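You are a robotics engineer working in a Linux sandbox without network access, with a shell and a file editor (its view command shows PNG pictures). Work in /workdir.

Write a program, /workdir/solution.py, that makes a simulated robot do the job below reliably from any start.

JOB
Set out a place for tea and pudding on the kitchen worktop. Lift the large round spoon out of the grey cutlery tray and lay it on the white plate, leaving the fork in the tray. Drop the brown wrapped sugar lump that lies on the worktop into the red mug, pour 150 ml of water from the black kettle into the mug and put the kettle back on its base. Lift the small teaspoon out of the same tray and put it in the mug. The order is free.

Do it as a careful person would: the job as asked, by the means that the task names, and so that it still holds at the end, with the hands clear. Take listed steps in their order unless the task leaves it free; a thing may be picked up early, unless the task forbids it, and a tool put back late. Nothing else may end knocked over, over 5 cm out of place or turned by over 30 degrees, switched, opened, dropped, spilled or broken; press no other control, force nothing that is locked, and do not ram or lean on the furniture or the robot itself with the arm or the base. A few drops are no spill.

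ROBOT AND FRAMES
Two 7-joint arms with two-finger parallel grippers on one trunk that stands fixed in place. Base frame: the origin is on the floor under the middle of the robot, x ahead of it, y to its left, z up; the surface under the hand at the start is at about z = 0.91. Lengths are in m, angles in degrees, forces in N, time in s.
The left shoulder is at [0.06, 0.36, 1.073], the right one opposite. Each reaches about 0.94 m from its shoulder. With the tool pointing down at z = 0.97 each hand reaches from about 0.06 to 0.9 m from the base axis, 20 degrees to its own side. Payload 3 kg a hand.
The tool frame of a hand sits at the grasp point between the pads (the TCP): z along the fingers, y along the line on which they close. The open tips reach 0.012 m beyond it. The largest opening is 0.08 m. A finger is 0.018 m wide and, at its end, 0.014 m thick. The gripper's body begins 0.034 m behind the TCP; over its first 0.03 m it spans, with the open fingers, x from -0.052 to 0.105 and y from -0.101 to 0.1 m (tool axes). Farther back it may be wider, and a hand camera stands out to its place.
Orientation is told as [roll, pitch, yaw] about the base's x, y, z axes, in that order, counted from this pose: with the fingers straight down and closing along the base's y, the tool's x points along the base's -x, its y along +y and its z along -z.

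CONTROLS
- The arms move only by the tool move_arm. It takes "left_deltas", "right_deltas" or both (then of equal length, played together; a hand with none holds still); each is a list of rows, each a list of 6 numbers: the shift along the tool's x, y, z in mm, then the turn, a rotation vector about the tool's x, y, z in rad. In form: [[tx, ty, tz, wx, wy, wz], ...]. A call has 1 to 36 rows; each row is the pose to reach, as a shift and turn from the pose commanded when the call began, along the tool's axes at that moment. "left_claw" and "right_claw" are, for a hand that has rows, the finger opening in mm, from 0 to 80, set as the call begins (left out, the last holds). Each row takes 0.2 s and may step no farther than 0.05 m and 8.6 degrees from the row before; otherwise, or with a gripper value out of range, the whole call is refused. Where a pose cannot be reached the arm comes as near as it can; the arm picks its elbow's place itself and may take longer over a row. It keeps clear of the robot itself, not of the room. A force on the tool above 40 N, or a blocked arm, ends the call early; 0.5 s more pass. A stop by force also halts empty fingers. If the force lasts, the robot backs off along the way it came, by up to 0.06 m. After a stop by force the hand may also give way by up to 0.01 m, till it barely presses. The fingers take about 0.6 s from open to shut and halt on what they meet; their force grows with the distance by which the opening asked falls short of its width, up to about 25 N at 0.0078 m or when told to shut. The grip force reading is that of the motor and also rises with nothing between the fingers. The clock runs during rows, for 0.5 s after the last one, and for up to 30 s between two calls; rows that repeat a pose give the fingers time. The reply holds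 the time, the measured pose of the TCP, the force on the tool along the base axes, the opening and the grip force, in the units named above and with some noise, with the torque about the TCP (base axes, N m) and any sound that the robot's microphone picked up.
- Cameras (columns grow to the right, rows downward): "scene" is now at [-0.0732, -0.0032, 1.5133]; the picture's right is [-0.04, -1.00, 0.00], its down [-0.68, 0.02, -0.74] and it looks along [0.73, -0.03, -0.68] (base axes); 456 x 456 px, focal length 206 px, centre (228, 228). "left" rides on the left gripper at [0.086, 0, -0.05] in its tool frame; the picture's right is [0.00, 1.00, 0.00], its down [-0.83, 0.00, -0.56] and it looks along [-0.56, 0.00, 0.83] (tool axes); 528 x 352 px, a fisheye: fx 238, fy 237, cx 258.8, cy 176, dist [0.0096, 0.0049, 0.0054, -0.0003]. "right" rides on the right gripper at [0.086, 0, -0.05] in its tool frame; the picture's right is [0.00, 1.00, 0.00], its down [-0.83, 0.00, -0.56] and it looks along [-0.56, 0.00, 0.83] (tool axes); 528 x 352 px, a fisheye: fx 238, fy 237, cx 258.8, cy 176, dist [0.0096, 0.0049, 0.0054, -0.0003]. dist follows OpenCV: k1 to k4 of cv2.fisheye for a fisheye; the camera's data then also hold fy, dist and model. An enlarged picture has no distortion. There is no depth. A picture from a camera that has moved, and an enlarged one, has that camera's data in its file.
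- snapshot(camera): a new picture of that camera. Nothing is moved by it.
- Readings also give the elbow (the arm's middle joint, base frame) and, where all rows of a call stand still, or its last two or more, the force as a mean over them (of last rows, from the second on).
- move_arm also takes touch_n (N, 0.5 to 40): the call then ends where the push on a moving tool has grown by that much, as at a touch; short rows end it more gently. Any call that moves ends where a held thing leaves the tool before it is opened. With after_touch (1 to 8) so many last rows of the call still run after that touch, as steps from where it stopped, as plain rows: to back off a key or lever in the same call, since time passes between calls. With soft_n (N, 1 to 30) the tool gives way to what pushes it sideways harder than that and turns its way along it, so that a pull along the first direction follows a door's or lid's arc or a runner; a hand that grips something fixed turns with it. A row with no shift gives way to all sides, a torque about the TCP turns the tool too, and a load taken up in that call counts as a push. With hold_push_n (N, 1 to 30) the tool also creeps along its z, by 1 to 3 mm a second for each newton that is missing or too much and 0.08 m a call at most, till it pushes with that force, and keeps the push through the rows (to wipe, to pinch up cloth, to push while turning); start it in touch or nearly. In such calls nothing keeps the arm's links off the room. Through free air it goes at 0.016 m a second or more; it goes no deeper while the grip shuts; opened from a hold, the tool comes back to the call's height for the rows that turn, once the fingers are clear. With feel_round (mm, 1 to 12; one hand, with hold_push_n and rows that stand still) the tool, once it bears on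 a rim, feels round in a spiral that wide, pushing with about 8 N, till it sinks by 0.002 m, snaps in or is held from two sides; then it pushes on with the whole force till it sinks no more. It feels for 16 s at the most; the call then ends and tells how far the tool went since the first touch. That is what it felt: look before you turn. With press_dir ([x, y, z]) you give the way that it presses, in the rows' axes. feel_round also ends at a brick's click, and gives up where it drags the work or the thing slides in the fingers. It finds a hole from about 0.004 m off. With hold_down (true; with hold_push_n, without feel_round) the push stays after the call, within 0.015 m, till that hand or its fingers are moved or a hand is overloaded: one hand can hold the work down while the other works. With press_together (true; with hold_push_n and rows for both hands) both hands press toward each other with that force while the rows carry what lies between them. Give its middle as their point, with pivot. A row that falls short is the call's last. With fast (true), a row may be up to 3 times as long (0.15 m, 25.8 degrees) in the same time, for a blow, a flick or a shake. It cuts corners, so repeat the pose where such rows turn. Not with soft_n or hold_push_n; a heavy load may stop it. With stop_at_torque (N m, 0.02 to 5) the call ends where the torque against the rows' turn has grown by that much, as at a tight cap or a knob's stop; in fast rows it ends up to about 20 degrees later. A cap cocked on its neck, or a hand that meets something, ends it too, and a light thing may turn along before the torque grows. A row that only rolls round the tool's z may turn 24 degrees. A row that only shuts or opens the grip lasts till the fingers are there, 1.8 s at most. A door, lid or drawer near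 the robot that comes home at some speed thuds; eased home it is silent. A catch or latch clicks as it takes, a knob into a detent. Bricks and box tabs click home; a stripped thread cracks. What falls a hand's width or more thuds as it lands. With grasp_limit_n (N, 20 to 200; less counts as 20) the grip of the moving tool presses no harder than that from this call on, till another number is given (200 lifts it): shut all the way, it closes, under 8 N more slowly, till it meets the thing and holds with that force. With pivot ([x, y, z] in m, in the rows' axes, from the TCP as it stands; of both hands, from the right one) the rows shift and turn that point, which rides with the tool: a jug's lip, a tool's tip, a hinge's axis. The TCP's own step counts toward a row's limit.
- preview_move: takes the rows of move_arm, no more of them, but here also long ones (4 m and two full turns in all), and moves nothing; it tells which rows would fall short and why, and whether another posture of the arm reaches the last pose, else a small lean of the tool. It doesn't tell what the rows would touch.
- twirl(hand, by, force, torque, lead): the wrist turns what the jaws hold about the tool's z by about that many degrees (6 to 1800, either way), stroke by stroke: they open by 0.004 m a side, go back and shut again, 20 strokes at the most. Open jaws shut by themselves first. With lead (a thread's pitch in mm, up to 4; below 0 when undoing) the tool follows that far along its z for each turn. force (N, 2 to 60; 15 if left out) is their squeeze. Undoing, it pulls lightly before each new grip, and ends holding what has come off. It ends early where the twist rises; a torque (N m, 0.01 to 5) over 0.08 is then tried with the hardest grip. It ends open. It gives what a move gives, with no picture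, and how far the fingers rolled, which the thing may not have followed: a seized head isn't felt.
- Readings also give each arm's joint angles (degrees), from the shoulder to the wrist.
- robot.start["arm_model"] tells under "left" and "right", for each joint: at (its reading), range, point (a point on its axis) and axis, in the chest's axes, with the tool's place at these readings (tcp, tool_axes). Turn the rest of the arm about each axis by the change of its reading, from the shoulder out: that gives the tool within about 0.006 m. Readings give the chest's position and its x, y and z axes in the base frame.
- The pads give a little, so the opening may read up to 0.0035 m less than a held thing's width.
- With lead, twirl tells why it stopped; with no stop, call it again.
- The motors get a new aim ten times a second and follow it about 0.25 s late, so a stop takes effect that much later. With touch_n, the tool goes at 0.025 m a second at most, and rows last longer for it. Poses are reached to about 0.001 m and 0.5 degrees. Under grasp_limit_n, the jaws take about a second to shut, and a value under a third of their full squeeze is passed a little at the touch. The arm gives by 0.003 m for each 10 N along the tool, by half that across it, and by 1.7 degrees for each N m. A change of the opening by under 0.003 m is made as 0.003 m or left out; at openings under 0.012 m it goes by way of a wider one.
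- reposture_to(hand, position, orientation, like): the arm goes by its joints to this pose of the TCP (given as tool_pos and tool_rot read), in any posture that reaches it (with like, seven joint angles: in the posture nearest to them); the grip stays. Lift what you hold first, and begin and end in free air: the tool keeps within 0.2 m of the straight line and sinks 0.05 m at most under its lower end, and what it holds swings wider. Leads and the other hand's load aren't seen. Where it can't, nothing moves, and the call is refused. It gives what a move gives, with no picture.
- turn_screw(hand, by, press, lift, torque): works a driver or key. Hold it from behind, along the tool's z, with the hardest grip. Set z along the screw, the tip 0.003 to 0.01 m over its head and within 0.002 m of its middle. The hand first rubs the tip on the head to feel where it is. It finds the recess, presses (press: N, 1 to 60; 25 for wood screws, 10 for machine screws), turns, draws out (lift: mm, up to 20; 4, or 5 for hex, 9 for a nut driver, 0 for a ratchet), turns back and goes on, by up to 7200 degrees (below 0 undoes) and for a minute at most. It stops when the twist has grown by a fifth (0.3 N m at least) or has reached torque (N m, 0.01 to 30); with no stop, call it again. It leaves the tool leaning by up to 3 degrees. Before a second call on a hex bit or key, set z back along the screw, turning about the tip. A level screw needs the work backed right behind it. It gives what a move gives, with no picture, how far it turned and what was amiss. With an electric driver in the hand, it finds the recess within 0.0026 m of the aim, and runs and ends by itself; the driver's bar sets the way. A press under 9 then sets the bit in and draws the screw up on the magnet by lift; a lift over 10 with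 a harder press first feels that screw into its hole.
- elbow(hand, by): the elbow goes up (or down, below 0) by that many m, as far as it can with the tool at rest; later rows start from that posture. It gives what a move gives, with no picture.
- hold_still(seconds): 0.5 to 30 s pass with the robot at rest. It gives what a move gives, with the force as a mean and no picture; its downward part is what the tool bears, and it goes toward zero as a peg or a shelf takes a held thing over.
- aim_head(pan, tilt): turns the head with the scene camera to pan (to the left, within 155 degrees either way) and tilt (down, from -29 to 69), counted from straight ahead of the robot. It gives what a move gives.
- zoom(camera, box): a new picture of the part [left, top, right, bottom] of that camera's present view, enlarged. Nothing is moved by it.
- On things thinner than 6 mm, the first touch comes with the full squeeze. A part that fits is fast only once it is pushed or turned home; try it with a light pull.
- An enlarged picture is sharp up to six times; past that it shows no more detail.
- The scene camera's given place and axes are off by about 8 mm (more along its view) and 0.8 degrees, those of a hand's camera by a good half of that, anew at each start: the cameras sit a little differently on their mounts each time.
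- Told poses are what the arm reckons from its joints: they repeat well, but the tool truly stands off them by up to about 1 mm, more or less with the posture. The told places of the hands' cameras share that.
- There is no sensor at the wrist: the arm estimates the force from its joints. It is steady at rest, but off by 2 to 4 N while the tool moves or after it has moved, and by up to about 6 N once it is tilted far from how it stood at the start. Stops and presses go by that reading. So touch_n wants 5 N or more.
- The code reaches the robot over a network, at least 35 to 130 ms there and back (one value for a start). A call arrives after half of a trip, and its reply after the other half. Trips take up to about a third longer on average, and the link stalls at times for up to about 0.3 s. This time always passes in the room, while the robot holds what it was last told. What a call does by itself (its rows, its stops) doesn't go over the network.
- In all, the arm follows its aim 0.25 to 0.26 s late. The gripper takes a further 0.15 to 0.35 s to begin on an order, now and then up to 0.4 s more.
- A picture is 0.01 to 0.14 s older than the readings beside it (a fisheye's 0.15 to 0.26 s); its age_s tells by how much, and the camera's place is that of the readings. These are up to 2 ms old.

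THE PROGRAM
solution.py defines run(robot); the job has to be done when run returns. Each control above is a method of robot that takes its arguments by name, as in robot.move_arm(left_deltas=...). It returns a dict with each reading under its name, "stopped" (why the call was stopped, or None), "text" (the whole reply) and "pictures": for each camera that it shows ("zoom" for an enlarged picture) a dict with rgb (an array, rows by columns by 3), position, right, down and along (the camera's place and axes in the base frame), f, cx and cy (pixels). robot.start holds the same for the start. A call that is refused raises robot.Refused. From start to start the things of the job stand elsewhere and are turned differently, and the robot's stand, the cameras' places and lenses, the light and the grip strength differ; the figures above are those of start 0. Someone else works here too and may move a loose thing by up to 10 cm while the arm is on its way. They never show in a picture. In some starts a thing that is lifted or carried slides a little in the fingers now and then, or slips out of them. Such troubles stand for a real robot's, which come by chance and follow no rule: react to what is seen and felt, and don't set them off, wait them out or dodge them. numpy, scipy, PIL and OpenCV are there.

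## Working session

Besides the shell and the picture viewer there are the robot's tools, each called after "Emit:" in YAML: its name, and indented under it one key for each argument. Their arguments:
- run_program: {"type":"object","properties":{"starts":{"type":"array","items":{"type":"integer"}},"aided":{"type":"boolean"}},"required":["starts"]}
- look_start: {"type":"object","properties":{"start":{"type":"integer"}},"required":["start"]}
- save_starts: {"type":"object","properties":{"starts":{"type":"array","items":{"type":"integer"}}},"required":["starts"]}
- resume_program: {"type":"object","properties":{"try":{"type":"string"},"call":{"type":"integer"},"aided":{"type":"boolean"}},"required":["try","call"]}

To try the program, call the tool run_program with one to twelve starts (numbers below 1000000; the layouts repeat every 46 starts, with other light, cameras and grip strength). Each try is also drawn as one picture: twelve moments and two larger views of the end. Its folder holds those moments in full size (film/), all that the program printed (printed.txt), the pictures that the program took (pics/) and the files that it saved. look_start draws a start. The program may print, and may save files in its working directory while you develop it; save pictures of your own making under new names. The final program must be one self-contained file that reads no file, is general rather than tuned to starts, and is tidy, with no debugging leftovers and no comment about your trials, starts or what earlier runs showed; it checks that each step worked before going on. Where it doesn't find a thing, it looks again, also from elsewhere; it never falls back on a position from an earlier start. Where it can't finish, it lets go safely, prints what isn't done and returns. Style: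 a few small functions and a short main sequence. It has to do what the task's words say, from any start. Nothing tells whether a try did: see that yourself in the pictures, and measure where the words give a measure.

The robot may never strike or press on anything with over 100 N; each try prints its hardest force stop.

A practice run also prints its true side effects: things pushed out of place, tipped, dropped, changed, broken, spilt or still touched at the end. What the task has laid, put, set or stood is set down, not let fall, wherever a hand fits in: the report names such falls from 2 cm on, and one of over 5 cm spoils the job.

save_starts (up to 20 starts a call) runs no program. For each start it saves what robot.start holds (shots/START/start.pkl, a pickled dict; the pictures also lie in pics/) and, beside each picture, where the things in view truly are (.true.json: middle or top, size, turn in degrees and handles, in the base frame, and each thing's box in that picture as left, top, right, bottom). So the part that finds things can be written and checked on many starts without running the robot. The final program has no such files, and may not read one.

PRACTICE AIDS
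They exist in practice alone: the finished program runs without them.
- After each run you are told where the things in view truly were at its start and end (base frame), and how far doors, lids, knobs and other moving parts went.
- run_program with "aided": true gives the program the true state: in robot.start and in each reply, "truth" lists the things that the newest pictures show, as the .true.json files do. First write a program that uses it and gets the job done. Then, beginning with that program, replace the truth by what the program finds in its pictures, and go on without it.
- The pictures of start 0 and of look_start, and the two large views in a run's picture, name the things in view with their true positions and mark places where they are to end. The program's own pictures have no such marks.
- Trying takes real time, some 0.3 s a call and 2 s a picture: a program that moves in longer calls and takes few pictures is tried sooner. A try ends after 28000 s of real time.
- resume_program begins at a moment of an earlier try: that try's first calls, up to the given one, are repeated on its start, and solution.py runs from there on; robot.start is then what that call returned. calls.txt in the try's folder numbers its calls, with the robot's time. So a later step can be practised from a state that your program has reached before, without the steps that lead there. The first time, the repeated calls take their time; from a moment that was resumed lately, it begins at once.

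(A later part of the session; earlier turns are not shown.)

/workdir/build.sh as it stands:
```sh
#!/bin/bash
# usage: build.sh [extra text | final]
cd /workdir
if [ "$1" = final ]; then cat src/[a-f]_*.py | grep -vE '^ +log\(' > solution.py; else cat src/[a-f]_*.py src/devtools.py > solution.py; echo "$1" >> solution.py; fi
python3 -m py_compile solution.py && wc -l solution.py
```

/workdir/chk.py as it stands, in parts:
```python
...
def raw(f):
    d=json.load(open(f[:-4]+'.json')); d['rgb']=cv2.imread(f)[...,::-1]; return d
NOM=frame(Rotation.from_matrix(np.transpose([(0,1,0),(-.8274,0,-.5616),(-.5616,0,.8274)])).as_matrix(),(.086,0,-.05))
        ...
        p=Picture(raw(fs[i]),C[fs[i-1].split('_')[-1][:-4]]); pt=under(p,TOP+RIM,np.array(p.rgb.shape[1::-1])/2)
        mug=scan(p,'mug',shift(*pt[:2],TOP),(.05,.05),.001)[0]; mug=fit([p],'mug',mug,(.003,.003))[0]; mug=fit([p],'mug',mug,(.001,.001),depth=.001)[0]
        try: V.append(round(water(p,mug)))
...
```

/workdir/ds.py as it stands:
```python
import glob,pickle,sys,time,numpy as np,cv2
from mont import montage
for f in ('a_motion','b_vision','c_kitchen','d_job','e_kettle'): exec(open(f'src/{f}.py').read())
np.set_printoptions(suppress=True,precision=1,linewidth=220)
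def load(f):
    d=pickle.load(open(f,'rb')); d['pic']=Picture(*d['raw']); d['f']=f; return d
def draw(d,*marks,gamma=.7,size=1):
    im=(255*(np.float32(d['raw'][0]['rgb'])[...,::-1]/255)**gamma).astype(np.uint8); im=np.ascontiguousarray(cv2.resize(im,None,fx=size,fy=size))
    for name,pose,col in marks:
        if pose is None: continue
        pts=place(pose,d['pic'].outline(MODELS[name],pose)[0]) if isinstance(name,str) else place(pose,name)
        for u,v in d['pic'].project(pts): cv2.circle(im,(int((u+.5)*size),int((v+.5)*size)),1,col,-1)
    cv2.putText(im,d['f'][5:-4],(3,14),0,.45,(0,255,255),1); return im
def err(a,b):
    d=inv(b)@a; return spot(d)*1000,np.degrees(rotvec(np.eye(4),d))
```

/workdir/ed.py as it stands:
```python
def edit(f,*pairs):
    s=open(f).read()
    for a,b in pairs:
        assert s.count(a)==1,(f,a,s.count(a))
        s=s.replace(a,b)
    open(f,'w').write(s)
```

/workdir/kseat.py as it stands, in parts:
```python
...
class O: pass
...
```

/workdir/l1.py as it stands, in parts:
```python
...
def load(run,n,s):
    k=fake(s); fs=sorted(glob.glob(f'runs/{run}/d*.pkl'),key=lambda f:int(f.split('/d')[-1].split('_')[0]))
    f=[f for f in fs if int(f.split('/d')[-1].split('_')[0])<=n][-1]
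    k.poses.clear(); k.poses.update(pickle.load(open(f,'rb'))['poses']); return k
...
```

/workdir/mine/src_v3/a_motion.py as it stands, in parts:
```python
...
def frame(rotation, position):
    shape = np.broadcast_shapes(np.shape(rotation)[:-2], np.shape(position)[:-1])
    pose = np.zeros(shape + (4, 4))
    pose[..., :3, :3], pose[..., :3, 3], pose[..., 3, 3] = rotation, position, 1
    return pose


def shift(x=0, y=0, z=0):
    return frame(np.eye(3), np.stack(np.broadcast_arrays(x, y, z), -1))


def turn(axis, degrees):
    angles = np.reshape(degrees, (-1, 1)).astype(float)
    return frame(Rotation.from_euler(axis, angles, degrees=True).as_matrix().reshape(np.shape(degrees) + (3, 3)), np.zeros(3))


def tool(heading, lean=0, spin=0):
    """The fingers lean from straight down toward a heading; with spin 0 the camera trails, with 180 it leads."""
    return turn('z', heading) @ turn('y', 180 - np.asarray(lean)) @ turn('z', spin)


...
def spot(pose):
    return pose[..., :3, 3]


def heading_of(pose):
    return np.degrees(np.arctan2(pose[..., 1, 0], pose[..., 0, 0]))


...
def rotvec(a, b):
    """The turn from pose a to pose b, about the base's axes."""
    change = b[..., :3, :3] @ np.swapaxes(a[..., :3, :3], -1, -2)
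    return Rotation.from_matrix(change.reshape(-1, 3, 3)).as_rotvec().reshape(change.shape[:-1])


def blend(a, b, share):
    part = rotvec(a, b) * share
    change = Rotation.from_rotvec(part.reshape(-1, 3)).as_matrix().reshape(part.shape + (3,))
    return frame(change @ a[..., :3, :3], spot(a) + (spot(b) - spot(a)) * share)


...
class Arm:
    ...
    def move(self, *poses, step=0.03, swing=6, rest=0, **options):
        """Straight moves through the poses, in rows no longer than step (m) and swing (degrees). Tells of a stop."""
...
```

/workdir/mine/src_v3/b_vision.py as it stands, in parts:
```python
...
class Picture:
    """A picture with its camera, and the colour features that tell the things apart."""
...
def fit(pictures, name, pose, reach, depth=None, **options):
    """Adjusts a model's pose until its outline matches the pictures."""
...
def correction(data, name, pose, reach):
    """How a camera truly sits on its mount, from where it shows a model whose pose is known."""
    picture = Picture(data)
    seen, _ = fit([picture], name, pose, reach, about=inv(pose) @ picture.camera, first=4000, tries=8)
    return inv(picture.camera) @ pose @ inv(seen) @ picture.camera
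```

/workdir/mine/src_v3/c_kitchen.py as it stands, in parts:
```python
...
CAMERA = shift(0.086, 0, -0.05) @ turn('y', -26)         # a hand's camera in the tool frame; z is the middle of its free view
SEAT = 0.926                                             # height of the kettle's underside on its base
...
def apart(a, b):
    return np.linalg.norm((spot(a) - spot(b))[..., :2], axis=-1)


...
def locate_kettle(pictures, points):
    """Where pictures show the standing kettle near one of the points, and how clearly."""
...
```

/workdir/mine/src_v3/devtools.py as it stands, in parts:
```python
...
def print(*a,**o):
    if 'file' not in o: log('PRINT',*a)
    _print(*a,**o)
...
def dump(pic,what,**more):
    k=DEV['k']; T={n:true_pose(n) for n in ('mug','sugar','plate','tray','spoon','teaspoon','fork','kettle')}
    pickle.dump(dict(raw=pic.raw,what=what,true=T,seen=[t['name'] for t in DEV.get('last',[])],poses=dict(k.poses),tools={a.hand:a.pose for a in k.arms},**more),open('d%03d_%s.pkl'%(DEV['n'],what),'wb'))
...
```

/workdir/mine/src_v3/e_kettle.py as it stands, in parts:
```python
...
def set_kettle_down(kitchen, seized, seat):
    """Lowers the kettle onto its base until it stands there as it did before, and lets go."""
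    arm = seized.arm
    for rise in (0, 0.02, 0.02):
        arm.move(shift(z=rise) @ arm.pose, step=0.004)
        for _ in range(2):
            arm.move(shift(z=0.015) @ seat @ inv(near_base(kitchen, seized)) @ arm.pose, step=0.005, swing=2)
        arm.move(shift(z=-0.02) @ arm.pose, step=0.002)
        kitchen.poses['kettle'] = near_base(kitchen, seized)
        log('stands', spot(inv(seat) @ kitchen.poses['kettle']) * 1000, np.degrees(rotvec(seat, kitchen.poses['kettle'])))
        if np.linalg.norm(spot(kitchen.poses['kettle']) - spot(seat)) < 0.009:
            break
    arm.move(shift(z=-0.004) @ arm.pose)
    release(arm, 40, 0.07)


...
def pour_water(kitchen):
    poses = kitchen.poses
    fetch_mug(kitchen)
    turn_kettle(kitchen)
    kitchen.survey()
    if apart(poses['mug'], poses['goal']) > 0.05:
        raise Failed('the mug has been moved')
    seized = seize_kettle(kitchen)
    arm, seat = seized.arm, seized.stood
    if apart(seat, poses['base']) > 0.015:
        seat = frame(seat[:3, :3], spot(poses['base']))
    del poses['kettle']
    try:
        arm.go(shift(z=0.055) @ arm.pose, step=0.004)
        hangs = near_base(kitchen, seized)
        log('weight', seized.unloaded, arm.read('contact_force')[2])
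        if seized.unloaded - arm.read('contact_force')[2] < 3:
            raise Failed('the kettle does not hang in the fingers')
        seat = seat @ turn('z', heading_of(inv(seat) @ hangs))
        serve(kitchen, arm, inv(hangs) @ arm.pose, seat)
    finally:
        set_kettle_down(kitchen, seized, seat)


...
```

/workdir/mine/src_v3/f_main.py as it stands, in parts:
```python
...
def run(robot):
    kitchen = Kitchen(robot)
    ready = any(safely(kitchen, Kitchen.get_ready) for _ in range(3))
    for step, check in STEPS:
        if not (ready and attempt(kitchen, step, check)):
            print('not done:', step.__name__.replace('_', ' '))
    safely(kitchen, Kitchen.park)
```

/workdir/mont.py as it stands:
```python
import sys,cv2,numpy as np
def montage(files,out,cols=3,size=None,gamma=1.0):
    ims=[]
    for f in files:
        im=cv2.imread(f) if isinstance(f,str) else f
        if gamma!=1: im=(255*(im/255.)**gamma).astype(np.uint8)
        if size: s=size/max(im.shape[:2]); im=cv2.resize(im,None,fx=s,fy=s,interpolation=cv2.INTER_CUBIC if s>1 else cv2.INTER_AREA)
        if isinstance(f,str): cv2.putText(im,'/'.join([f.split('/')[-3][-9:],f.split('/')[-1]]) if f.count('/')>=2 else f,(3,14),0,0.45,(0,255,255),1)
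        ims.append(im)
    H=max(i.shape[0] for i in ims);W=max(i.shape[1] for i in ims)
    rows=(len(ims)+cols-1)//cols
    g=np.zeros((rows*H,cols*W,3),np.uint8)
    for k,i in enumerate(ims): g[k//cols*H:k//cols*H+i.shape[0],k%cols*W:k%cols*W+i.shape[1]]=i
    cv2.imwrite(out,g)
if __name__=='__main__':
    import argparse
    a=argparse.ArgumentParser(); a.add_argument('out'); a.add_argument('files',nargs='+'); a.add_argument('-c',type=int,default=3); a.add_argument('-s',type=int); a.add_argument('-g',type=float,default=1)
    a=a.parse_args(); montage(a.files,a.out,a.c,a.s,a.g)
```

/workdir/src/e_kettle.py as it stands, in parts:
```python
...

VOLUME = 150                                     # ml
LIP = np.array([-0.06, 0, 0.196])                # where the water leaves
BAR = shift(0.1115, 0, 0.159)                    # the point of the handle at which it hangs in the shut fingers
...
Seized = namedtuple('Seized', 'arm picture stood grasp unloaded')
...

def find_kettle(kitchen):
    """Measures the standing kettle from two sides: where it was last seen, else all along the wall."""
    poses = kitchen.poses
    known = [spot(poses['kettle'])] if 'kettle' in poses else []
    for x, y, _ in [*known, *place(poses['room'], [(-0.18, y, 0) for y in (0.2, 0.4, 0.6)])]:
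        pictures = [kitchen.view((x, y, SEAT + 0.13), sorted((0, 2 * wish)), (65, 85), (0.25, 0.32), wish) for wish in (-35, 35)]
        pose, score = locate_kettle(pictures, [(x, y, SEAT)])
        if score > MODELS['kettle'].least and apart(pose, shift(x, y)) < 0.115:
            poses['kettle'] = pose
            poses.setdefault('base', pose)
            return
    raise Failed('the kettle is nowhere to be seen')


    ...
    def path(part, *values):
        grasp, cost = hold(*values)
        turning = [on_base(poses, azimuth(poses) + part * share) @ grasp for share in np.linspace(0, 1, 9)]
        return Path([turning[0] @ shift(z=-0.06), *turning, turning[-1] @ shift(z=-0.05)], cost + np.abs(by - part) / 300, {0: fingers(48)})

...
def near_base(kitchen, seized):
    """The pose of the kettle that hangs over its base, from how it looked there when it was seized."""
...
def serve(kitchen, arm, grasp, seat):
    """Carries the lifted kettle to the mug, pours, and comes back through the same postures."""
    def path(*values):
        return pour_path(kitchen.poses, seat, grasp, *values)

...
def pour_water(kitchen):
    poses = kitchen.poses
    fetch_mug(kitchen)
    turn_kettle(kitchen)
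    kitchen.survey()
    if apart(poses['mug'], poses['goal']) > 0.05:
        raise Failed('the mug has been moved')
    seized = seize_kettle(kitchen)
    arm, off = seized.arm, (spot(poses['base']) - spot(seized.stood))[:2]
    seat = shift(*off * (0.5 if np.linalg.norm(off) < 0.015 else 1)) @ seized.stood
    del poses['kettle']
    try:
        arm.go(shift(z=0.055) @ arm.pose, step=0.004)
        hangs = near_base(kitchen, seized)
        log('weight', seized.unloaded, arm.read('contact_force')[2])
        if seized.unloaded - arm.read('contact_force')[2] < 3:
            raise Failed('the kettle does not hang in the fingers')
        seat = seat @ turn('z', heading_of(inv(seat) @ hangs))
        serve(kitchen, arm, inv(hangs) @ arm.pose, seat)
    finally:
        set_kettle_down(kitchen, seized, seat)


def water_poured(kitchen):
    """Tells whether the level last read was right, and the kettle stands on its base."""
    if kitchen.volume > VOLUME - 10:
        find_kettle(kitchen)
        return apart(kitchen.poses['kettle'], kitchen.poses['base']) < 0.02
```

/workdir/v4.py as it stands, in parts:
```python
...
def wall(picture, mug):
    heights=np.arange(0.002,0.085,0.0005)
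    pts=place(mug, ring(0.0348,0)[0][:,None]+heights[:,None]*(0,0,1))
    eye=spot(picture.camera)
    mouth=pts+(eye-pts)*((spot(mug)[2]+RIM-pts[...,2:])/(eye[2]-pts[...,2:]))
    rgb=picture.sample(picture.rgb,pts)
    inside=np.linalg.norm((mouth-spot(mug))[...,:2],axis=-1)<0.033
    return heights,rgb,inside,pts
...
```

View /workdir/mine/chk.png

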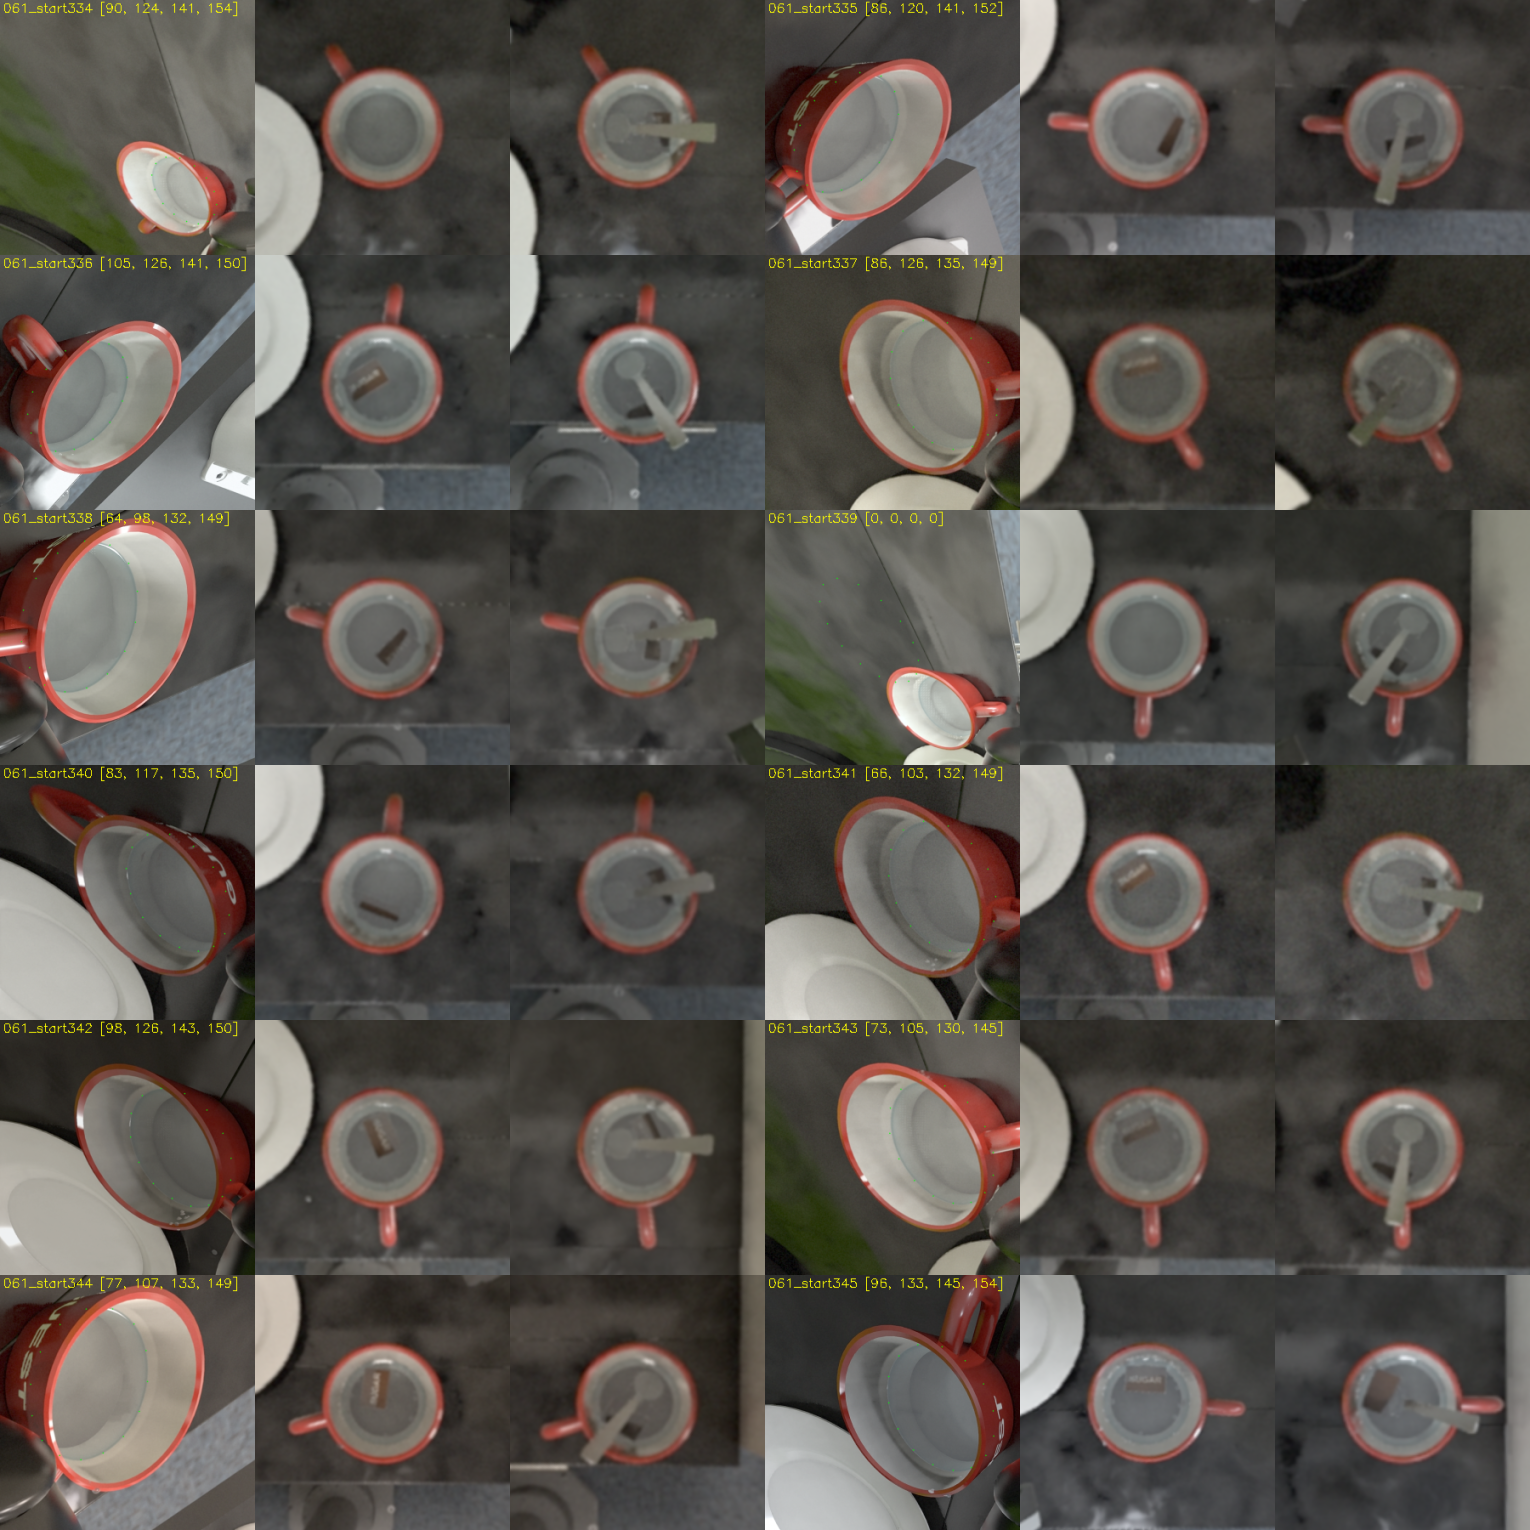

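```bash
cd /workdir && export OMP_NUM_THREADS=1 OPENBLAS_NUM_THREADS=1 && sed -i "s/(.05,.05),.001)\[0\]; mug=fit/(.13,.13),.0015)[0]; mug=fit/" chk.py && python3 chk.py 061_start339 061_start334 && cp mine/chk.png mine/chk339.png && cat > kseat3.py <<'E'
from kseat import *
import kseat
def data(run):
    fs=sorted(glob.glob(run+'/pics/*.png')); cf='/tmp/corr%s.pkl'%run[-3:]
    if not os.path.exists(cf):
        pickle.dump({h:correction(d,'pads',Picture(d).camera@inv(NOM),(0.014,0.014,0.02,2)) for h in ('left','right') for d in [raw(run+f'/pics/000_{h}.png')]},open(cf,'wb'))
    C=pickle.load(open(cf,'rb'))
    def P(i):
        d=raw(fs[i]); p=Picture(d,C[fs[i].split('_')[-1][:-4]]); p.tool=Picture(d).camera@inv(NOM); p.f=fs[i]; return p
    zs=[i for i,f in enumerate(fs) if 'zoom' in f and 'scene' not in fs[i-1]]
    sc=[i for i,f in enumerate(fs) if 'scene' in f]; a=max(i for i in sc if i<zs[0]); b=min(i for i in sc if i>zs[-1])
    return P,a,b,zs,fs
B={334:(.66,-.135),335:(.76,-.235),336:(.76,-.135),337:(.81,-.085),338:(.86,.065),339:(.76,-.235),340:(.86,-.035),341:(.86,-.035),342:(.86,.015),343:(.71,-.085),344:(.81,-.085),345:(.91,.015)}
if __name__=='__main__':
  for s in map(int,sys.argv[1:]):
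    P,a,b,zs,fs=data(f'runs/061_start{s}'); base=np.array([*B[s],SEAT]); off=lambda p:1000*(spot(p)-base); tilt=lambda p:np.degrees(p[:2,2]); print(s)
    ps=[P(a-2),P(a-1)]; pre,sc=locate_kettle(ps,[base]); print('  pre  ',off(pre),round(sc,2))
    pic=P(a+2); stood,_=fit([pic],'kettle',pre,(.002,.002,0,8),.005,about=BAR); stood,sc=fit([pic],'kettle',stood,(.002,.002,.003,2),about=BAR); print('  stood',off(stood),round(sc,2))
    arm=O(); arm.hand='x'; seized=Seized(arm,pic,stood,inv(stood)@pic.tool,0)
    for i in [a+3,*range(zs[-1]+1,b-2)]:
        k=O(); p=P(i); arm.pose=p.tool; k.photo=lambda h:p; n=near_base(k,seized); e=p.tool@inv(seized.grasp)
        print('  near ',os.path.basename(p.f),off(n),tilt(n),'rot in hand',np.degrees(rotvec(e,n)),'bar in hand',1000*spot(inv(e@BAR)@n@BAR),'bar z',round(1000*(spot(n@BAR)-spot(stood@BAR))[2],1),'hand z',round(1000*(spot(p.tool)-spot(pic.tool))[2],1),flush=True)
E
python3 kseat3.py 340 342; sed -n 112,150p runs/061_start342/calls.txt | tr '\n' ';'
```

```text
runs/061_start339 [75, 111, 137, 147] 10 dips
runs/061_start334 [92, 124, 141, 154] 10 dips
340
  pre   [-7.8 -3.4  0. ] 0.65
  stood [-6.4 -2.3 -0.4] 0.52
  near  134_right.png [-9.1 -0.2 46.2] [ 1.4 -0.5] rot in hand [0.3 1.3 0.7] bar in hand [-1.4  0.3 -5.2] bar z 49.3 hand z 54.5
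  near  228_right.png [-2.9 -6.3 50.7] [-1.4  1. ] rot in hand [-1.3 -1.4 -0.6] bar in hand [-1.4 -0.  -6.8] bar z 47.7 hand z 54.4
  near  231_right.png [-3.9 -1.5 14.2] [ 0.  -0.2] rot in hand [-1.1 -1.3 -0.5] bar in hand [-1.2 -0.1 -6.6] bar z 14.8 hand z 20.9
  near  235_right.png [-4.4 -2.4  1.7] [-0.5  0.3] rot in hand [-1.1 -1.2 -0.5] bar in hand [-1.1 -0.1 -6. ] bar z 0.8 hand z 6.6
  near  238_right.png [-4.1 -3.3  2. ] [-0.8  0.7] rot in hand [-1.2 -1.  -0.6] bar in hand [-1.2 -0.  -6.1] bar z 0.2 hand z 6.2
  near  241_right.png [-1.5 -6.1 16.8] [-1.2  1.1] rot in hand [-1.1 -1.1 -0.5] bar in hand [-1.2 -0.  -6.5] bar z 14.0 hand z 20.5
  near  245_right.png [-5.9 -1.3 14.4] [-0.2  0.1] rot in hand [-1.  -1.2 -0.6] bar in hand [-1.2 -0.1 -6.5] bar z 14.3 hand z 20.4
  near  249_right.png [-5.3 -1.8  0.9] [-0.5  0.2] rot in hand [-1.2 -1.3 -0.6] bar in hand [-1.2 -0.1 -6.6] bar z 0.2 hand z 6.5
  near  252_right.png [-5.4 -2.9  2. ] [-1.   0.8] rot in hand [-1.2 -0.9 -0.7] bar in hand [-1.2  0.  -6.3] bar z -0.2 hand z 6.0
  near  255_right.png [-2.1 -6.3 15.7] [-1.3  1.3] rot in hand [-1.1 -1.1 -0.5] bar in hand [-1.3 -0.  -6.8] bar z 12.5 hand z 19.3
  near  258_right.png [-7.6 -0.8 15.2] [-0.2  0.3] rot in hand [-1.1 -1.2 -0.6] bar in hand [-1.1 -0.1 -6.7] bar z 15.0 hand z 21.4
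  near  263_right.png [-5.  -0.9  1.7] [-1.1  0.1] rot in hand [-1.2 -1.4 -0.6] bar in hand [-1.3 -0.1 -6.4] bar z 0.0 hand z 6.2
  near  266_right.png [-5.8 -1.4  2.4] [-1.3  0.7] rot in hand [-1.1 -0.9 -0.6] bar in hand [-1.1 -0.1 -5.9] bar z -0.2 hand z 5.8
  near  269_right.png [-5.4 -4.1 15.8] [-0.9  1. ] rot in hand [-1.1 -1.  -0.5] bar in hand [-1.1 -0.  -6.4] bar z 13.7 hand z 20.1
  near  272_right.png [-10.    0.7  14.3] [-0.1 -0. ] rot in hand [-1.  -1.  -0.5] bar in hand [-1.3 -0.1 -6.3] bar z 14.5 hand z 20.5
  near  276_right.png [-5.7 -0.8  2.3] [-1.5  0.7] rot in hand [-1.3 -1.4 -0.1] bar in hand [-1.  -0.1 -6.2] bar z -0.6 hand z 5.6
  near  279_right.png [-5.  -0.6  3.2] [-2.2  1.1] rot in hand [-1.2 -1.  -0.3] bar in hand [-1.1 -0.2 -6. ] bar z -1.3 hand z 5.0
342
  pre   [-0.3  6.4  0. ] 0.65
  stood [2.6 4.7 0.6] 0.49
  near  223_right.png [-1.1  6.7 48.8] [ 0.7 -0.4] rot in hand [ 0.4  0.8 -0.5] bar in hand [ 0.2 -0.1 -4.6] bar z 49.7 hand z 54.3
  near  314_right.png [ 9.9 -3.6 59.4] [-3.1  1.8] rot in hand [-1.5 -2.  -1.5] bar in hand [-0.4 -0.3 -7.3] bar z 51.5 hand z 59.1
  near  317_right.png [ 0.7  3.2 15.9] [-0.1 -0. ] rot in hand [-1.4 -1.9 -1.4] bar in hand [-0.2 -0.3 -7.2] bar z 15.1 hand z 21.6
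  near  321_right.png [2.4 4.3 1.6] [-0.5 -0.1] rot in hand [-1.3 -2.  -1.4] bar in hand [-0.5 -0.4 -7.3] bar z 0.2 hand z 6.9
  near  325_right.png [2.6 3.1 3.5] [-1.7  0.6] rot in hand [-1.3 -1.8 -1.5] bar in hand [-0.5 -0.4 -7.2] bar z -0.8 hand z 6.2
  near  328_right.png [ 5.5 -1.6 18.9] [-1.8  1.1] rot in hand [-1.4 -1.7 -1.5] bar in hand [-0.3 -0.3 -7.2] bar z 14.0 hand z 21.1
  near  331_right.png [-0.4  3.2 16.7] [-0.3  0.2] rot in hand [-1.3 -1.9 -1.5] bar in hand [-0.2 -0.4 -7.4] bar z 15.3 hand z 22.2
  near  335_right.png [-0.3  5.2  1.6] [-0.4 -0.3] rot in hand [-1.3 -1.9 -1.5] bar in hand [-0.5 -0.4 -7.1] bar z 0.5 hand z 7.0
  near  338_right.png [1.5 2.5 3.9] [-2.2  0.7] rot in hand [-1.1 -1.7 -1.5] bar in hand [-0.8 -0.4 -7. ] bar z -1.2 hand z 5.8
  near  341_right.png [ 1.7 -1.2 17.8] [-1.7  1.2] rot in hand [-1.2 -1.4 -1.5] bar in hand [-0.2 -0.3 -6.8] bar z 13.1 hand z 20.0
  near  344_right.png [-2.7  5.5 15.9] [-0.2 -0.1] rot in hand [-1.3 -1.7 -1.5] bar in hand [-0.4 -0.4 -7.3] bar z 15.0 hand z 21.7
  near  349_right.png [-1.2  4.1  2.8] [-1.3  0.3] rot in hand [-1.3 -1.9 -1.6] bar in hand [-0.5 -0.5 -6.9] bar z -0.4 hand z 6.2
  near  352_right.png [-0.9  3.2  3.9] [-2.3  0.9] rot in hand [-1.2 -1.6 -1.7] bar in hand [-0.9 -0.5 -6.8] bar z -1.6 hand z 5.3
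  near  355_right.png [-2.   3.4 27. ] [-2.1  0.9] rot in hand [-1.4 -1.5 -1.7] bar in hand [-0.3 -0.4 -7.1] bar z 21.8 hand z 29.0
  near  358_right.png [-4.9  7.4 16.6] [-0.6  0. ] rot in hand [-1.3 -1.6 -1.7] bar in hand [-0.2 -0.5 -7.3] bar z 15.0 hand z 21.7
  near  362_right.png [-1.3  3.3  3.2] [-1.7  0.7] rot in hand [-1.5 -2.2 -1.8] bar in hand [-0.7 -0.5 -7. ] bar z -1.1 hand z 5.7
  near  365_right.png [-2.1  2.1  4.6] [-2.6  1.3] rot in hand [-1.2 -1.8 -1.5] bar in hand [-0.8 -0.4 -6.4] bar z -2.0 hand z 4.7
112 229.4 s reposture_to;113 230.5 s hold_still;114 230.6 s snapshot;115 230.7 s zoom;116 238.8 s reposture_to;117 241.1 s reposture_to;118 242.7 s reposture_to;119 244.6 s reposture_to;120 246.2 s reposture_to;121 248.3 s move_arm;122 251.8 s move_arm;123 253.1 s move_arm;124 254.9 s move_arm;125 257.5 s move_arm;126 259.4 s reposture_to;127 260.9 s reposture_to;128 262.9 s reposture_to;129 265.1 s reposture_to;130 266.8 s reposture_to;131 268.5 s reposture_to;132 269.6 s hold_still;133 269.7 s snapshot;134 269.8 s zoom;135 273.6 s reposture_to;136 275.5 s reposture_to;137 278.2 s reposture_to;138 280.5 s reposture_to;139 281.6 s hold_still;140 281.7 s snapshot;141 284.3 s reposture_to;142 286.1 s reposture_to;143 287.2 s hold_still;144 287.3 s snapshot;145 288.6 s reposture_to;146 290.6 s reposture_to;147 292.6 s reposture_to;148 293.6 s hold_still;149 293.7 s snapshot;150 310.2 s reposture_to;
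```

View /workdir/mine/chk339.png

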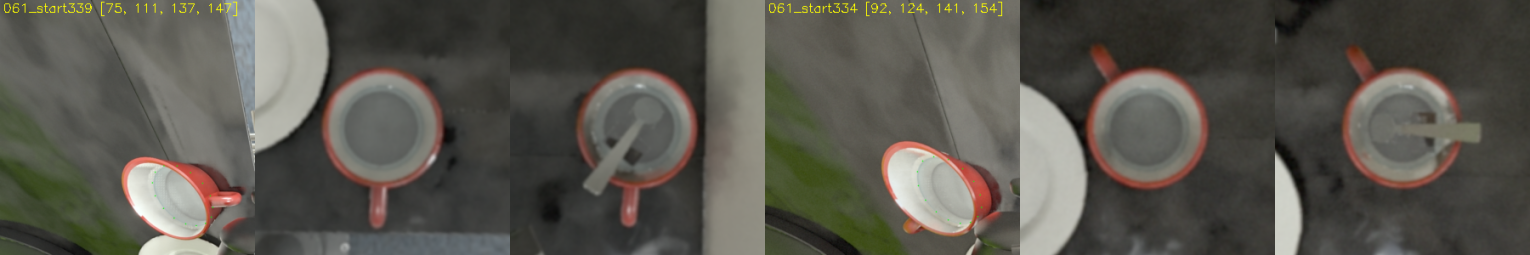

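```bash
cd /workdir && P=runs/061_start342/pics; Q=runs/061_start340/pics; python3 mont.py mine/m1.png $P/121_left.png $P/133_right.png $P/141_zoom.png $P/162_zoom.png $P/173_right.png $P/178_right.png $P/220_right.png $P/223_right.png $P/365_right.png $Q/131_right.png $Q/134_right.png $Q/279_right.png -c 3 -g 0.6; python3 - <<'E'
import json
print(json.load(open('/workdir/runs/061_start342/pics/220_right.json')))
E
```

```text
{'position': [0.7411, 0.0945, 1.1669], 'right': [-0.5546, -0.8321, 0.0007], 'down': [-0.4709, 0.3132, -0.8247], 'along': [0.6861, -0.4577, -0.5656], 'f': 238.0, 'cx': 258.8, 'cy': 176.0, 'fy': 237.0, 'dist': [0.0096, 0.0049, 0.0054, -0.0003], 'model': 'fisheye', 'age_s': 0.194}
```

View /workdir/mine/m1.png

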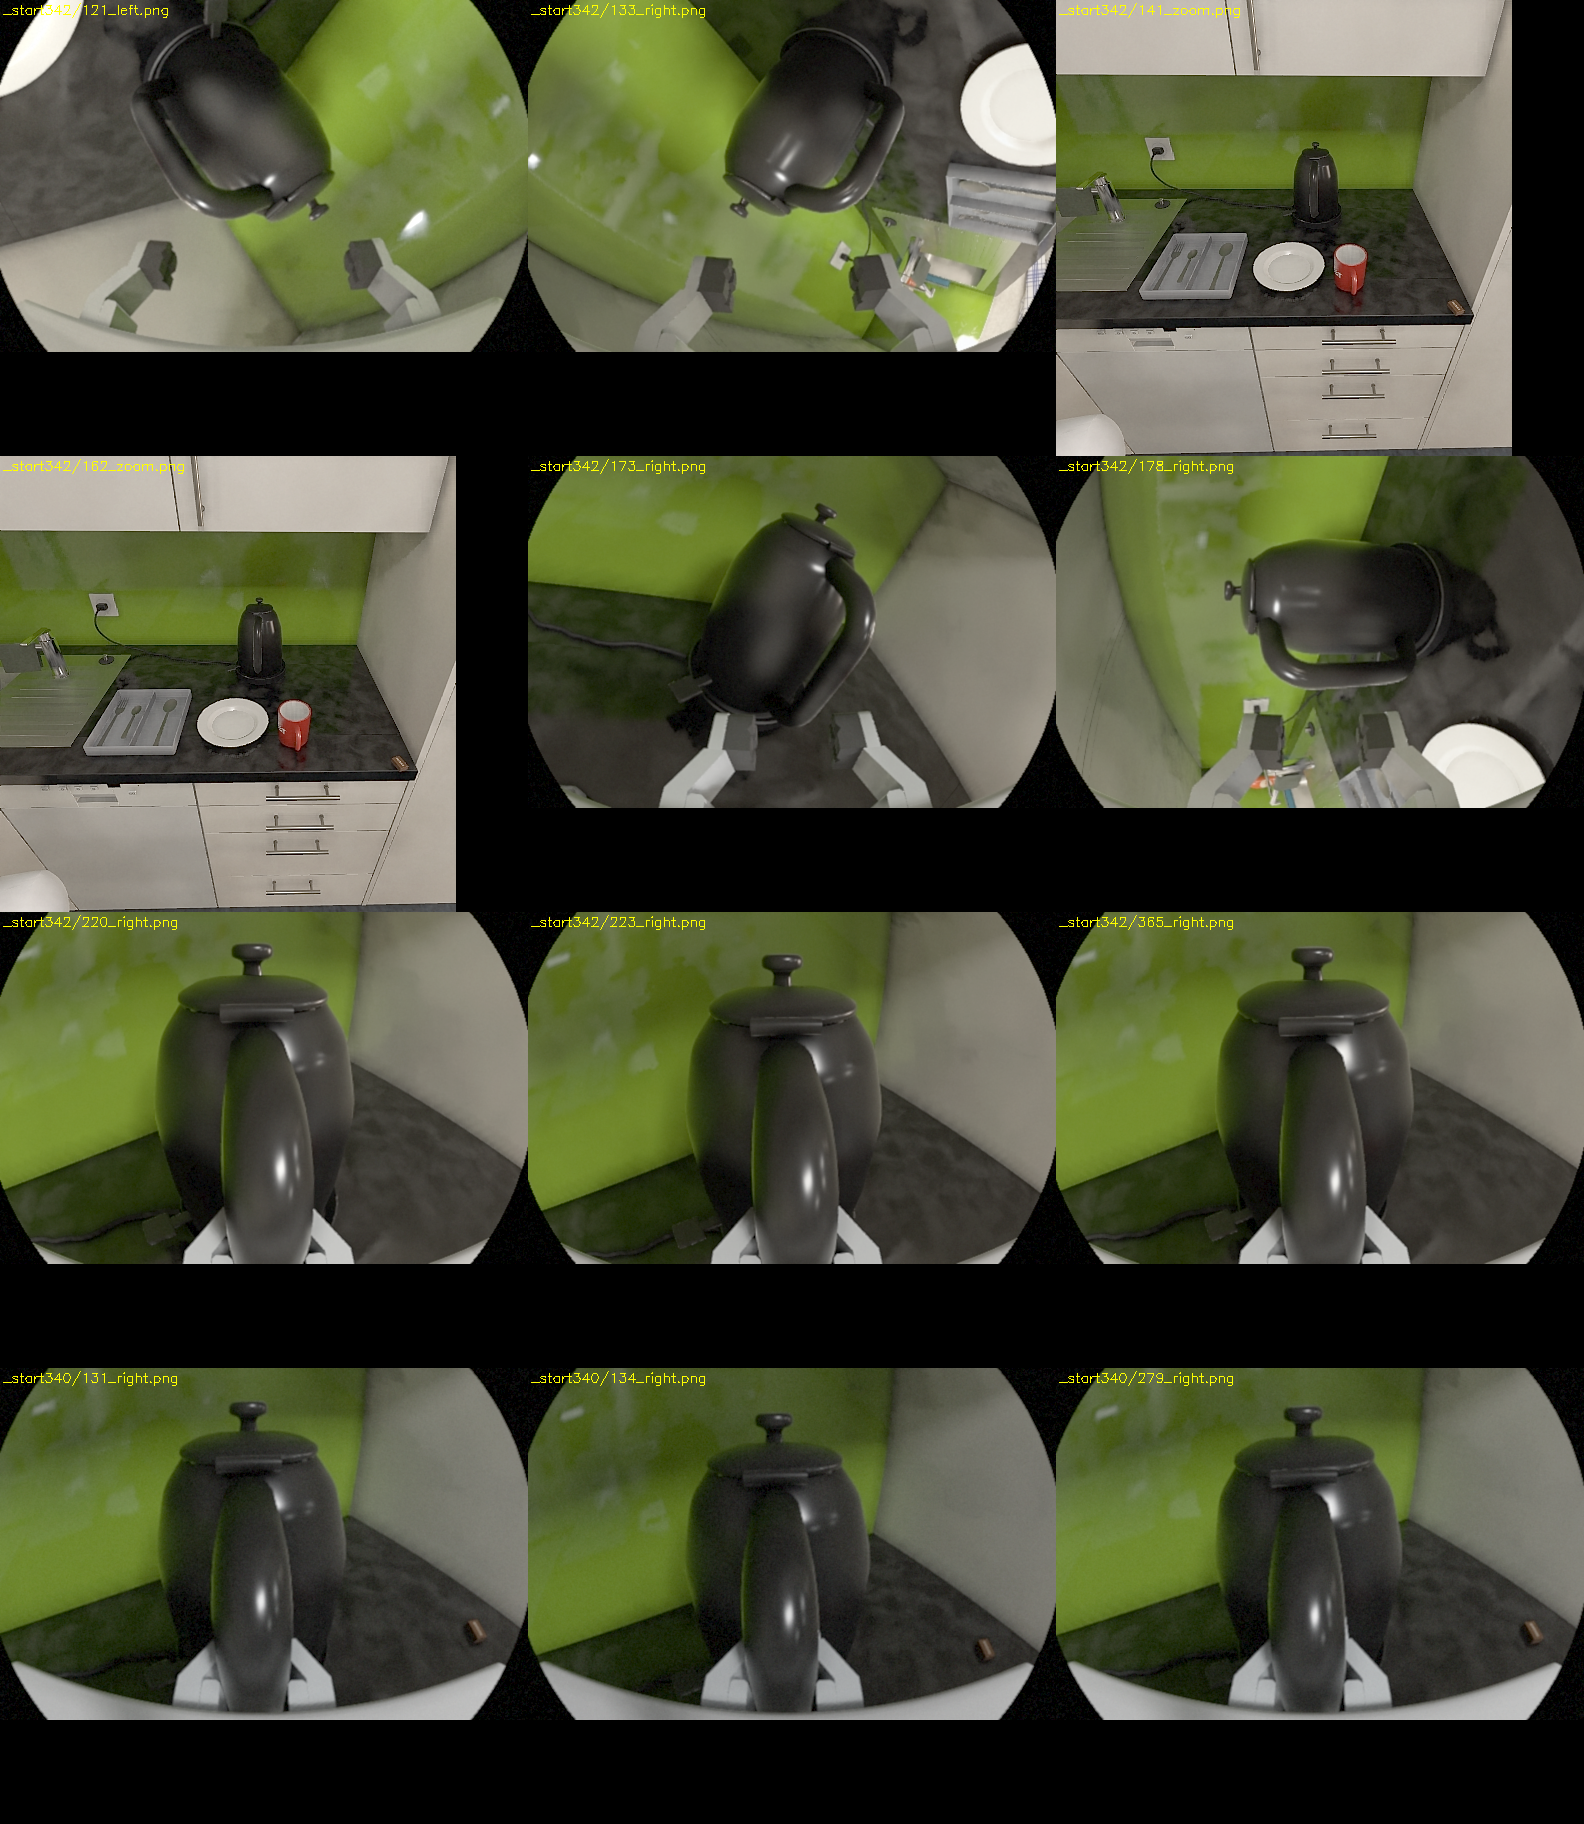

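```bash
cd /workdir && export OMP_NUM_THREADS=1 OPENBLAS_NUM_THREADS=1 && cp -r src mine/src_v4 && cp mine/src_v3/e_kettle.py src/e_kettle.py && PYTHONPATH=. python3 - <<'E'
from ed import edit
edit('src/e_kettle.py',
('''def find_kettle(kitchen):
    """Measures the standing kettle from two sides: where it was last seen, else all along the wall."""
''','''def seated(poses):
    """Tells whether the kettle stands upright in its base."""
    return apart(poses['kettle'], poses['base']) < 0.02 and poses['kettle'][2, 2] > np.cos(np.radians(1.2))


def find_kettle(kitchen):
    """Measures the standing kettle from two sides: where it was last seen, else all along the wall.
    If it stands too high, it leans with one side on the rim of its base."""
'''),
('''        pose, score = locate_kettle(pictures, [(x, y, SEAT)])
''','''        pose, score = locate_kettle(pictures, [(x, y, SEAT)])
        raised, _ = fit(pictures, 'kettle', pose, (0.006, 0.006, 0.012, 3))
        log('raised', 1000 * (spot(raised)[2] - SEAT), score)
        if spot(raised)[2] > SEAT + 0.003:
            pose, score = fit(pictures, 'kettle', raised, (0.004, 0.004, 0.004, 2, 5, 5), about=shift(z=0.17), tries=2)
'''),
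("    arm.move(shift(z=-0.004) @ arm.pose)\n","    arm.move(shift(z=-0.002) @ arm.pose)\n"),
('''    arm, seat = seized.arm, seized.stood
    if apart(seat, poses['base']) > 0.015:
        seat = frame(seat[:3, :3], spot(poses['base']))
''','''    arm, middle = seized.arm, spot(blend(poses['base'], seized.stood, 0.5) if seated(poses) else poses['base'])
    seat = shift(*middle) @ turn('z', heading_of(seized.stood))
'''),
('''        seat = seat @ turn('z', heading_of(inv(seat) @ hangs))
        serve(kitchen, arm, inv(hangs) @ arm.pose, seat)
''','''        seat = shift(*middle) @ turn('z', heading_of(hangs))
        if kitchen.volume < ENOUGH:
            serve(kitchen, arm, inv(hangs) @ arm.pose, seat)
'''),
('''    """Tells whether the level last read was right, and the kettle stands on its base."""
    if kitchen.volume > VOLUME - 10:
        find_kettle(kitchen)
        return apart(kitchen.poses['kettle'], kitchen.poses['base']) < 0.02
''','''    """Tells whether the level last read was right, and the kettle is back in its base."""
    if kitchen.volume >= ENOUGH:
        find_kettle(kitchen)
        return seated(kitchen.poses)
'''),
('''VOLUME = 150                                     # ml
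''','''VOLUME, ENOUGH = 150, 140                        # ml: the aim, and the least that counts as poured
'''))
E
sed -n '/^def heading_of/,/^def between/p' src/a_motion.py
cat > kseat4.py <<'E'
from kseat3 import *
for run in ['runs/059_start325']+sorted(glob.glob('runs/061*'))+sorted(glob.glob('runs/057*')):
    try: P,a,b,zs,fs=data(run)
    except Exception as e: print(run,'no pour'); continue
    ps=[P(b-2),P(b-1)]; pt=np.mean([spot(p.tool@CAMERA@shift(z=.285)) for p in ps],0)
    pose,sc=locate_kettle(ps,[(pt[0],pt[1],SEAT)]); r,s2=fit(ps,'kettle',pose,(.006,.006,.012,3)); f,s3=fit(ps,'kettle',r,(.004,.004,.004,2,5,5),about=shift(z=.17))
    print(run,'%.2f raised %.1f %.2f tilt %.1f %.2f'%(sc,1000*(spot(r)[2]-SEAT),s2,np.degrees(np.arccos(f[2,2])),s3),flush=True)
E
time python3 kseat4.py
```

```text
def heading_of(pose):
    return np.degrees(np.arctan2(pose[..., 1, 0], pose[..., 0, 0]))


def wrap(degrees):
    return (degrees + 180) % 360 - 180


def rotvec(a, b):
    """The turn from pose a to pose b, about the base's axes."""
    change = b[..., :3, :3] @ np.swapaxes(a[..., :3, :3], -1, -2)
    return Rotation.from_matrix(change.reshape(-1, 3, 3)).as_rotvec().reshape(change.shape[:-1])


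def blend(a, b, share):
    part = rotvec(a, b) * share
    change = Rotation.from_rotvec(part.reshape(-1, 3)).as_matrix().reshape(part.shape + (3,))
    return frame(change @ a[..., :3, :3], spot(a) + (spot(b) - spot(a)) * share)


def between(a, b, steps):
runs/059_start325 0.55 raised 4.8 0.60 tilt 2.9 0.63
runs/061_start334 0.66 raised -1.0 0.65 tilt 0.9 0.66
runs/061_start335 0.64 raised 0.1 0.64 tilt 1.4 0.64
runs/061_start336 0.69 raised -0.2 0.69 tilt 0.4 0.69
runs/061_start337 0.64 raised -0.8 0.64 tilt 0.7 0.65
runs/061_start338 0.60 raised 0.1 0.60 tilt 1.2 0.60
runs/061_start339 0.66 raised 0.8 0.67 tilt 0.7 0.67
runs/061_start340 0.65 raised -0.0 0.64 tilt 2.0 0.64
runs/061_start341 0.65 raised -0.1 0.65 tilt 0.9 0.66
runs/061_start342 0.65 raised 1.2 0.65 tilt 1.4 0.65
runs/061_start343 0.65 raised 0.8 0.65 tilt 1.1 0.66
runs/061_start344 0.62 raised 1.0 0.63 tilt 1.1 0.63
runs/061_start345 0.64 raised 0.6 0.65 tilt 1.2 0.65
runs/057_start310 0.65 raised 0.7 0.65 tilt 0.9 0.65
runs/057_start311 0.64 raised 1.2 0.66 tilt 0.6 0.66
runs/057_start312 0.66 raised -0.5 0.65 tilt 1.2 0.66
runs/057_start313 0.63 raised 0.6 0.62 tilt 0.9 0.63
runs/057_start314 0.64 raised 1.9 0.65 tilt 0.6 0.65
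runs/057_start315 0.65 raised 0.7 0.65 tilt 1.6 0.65
runs/057_start316 no pour
runs/057_start317 0.61 raised 0.0 0.61 tilt 1.5 0.62
runs/057_start318 0.65 raised 1.1 0.66 tilt 1.0 0.66
runs/057_start319 0.65 raised 0.9 0.65 tilt 0.8 0.65
runs/057_start320 0.66 raised 0.4 0.66 tilt 0.5 0.66
runs/057_start321 0.65 raised 0.4 0.64 tilt 0.3 0.64
real	2m38.520s
user	2m52.084s
sys	0m5.803s
```

```bash
cd /workdir && ./build.sh '
# test: no pour; the kettle is put on the rim on purpose
BIAS=[]
_nb2=near_base
def near_base(k,z):
    r=_nb2(k,z)
    return shift(*-BIAS.pop())@r if BIAS else r
ANG=[int(time.time())%360]
def serve(k,arm,grasp,seat):
    k.volume=150; ANG[0]+=127; b=0.0155*np.array([np.cos(np.radians(ANG[0])),np.sin(np.radians(ANG[0]))]); BIAS[:]=[b,b,b]; log("BIAS",b*1000)
def run(robot):
    k=Kitchen(robot); k.get_ready()
    for i in range(2):
        k.volume=0
        log("ok",attempt(k,pour_water,water_poured),DEV["T"]["kettle"]["centre"])
'
```

```text
1510 solution.py
```

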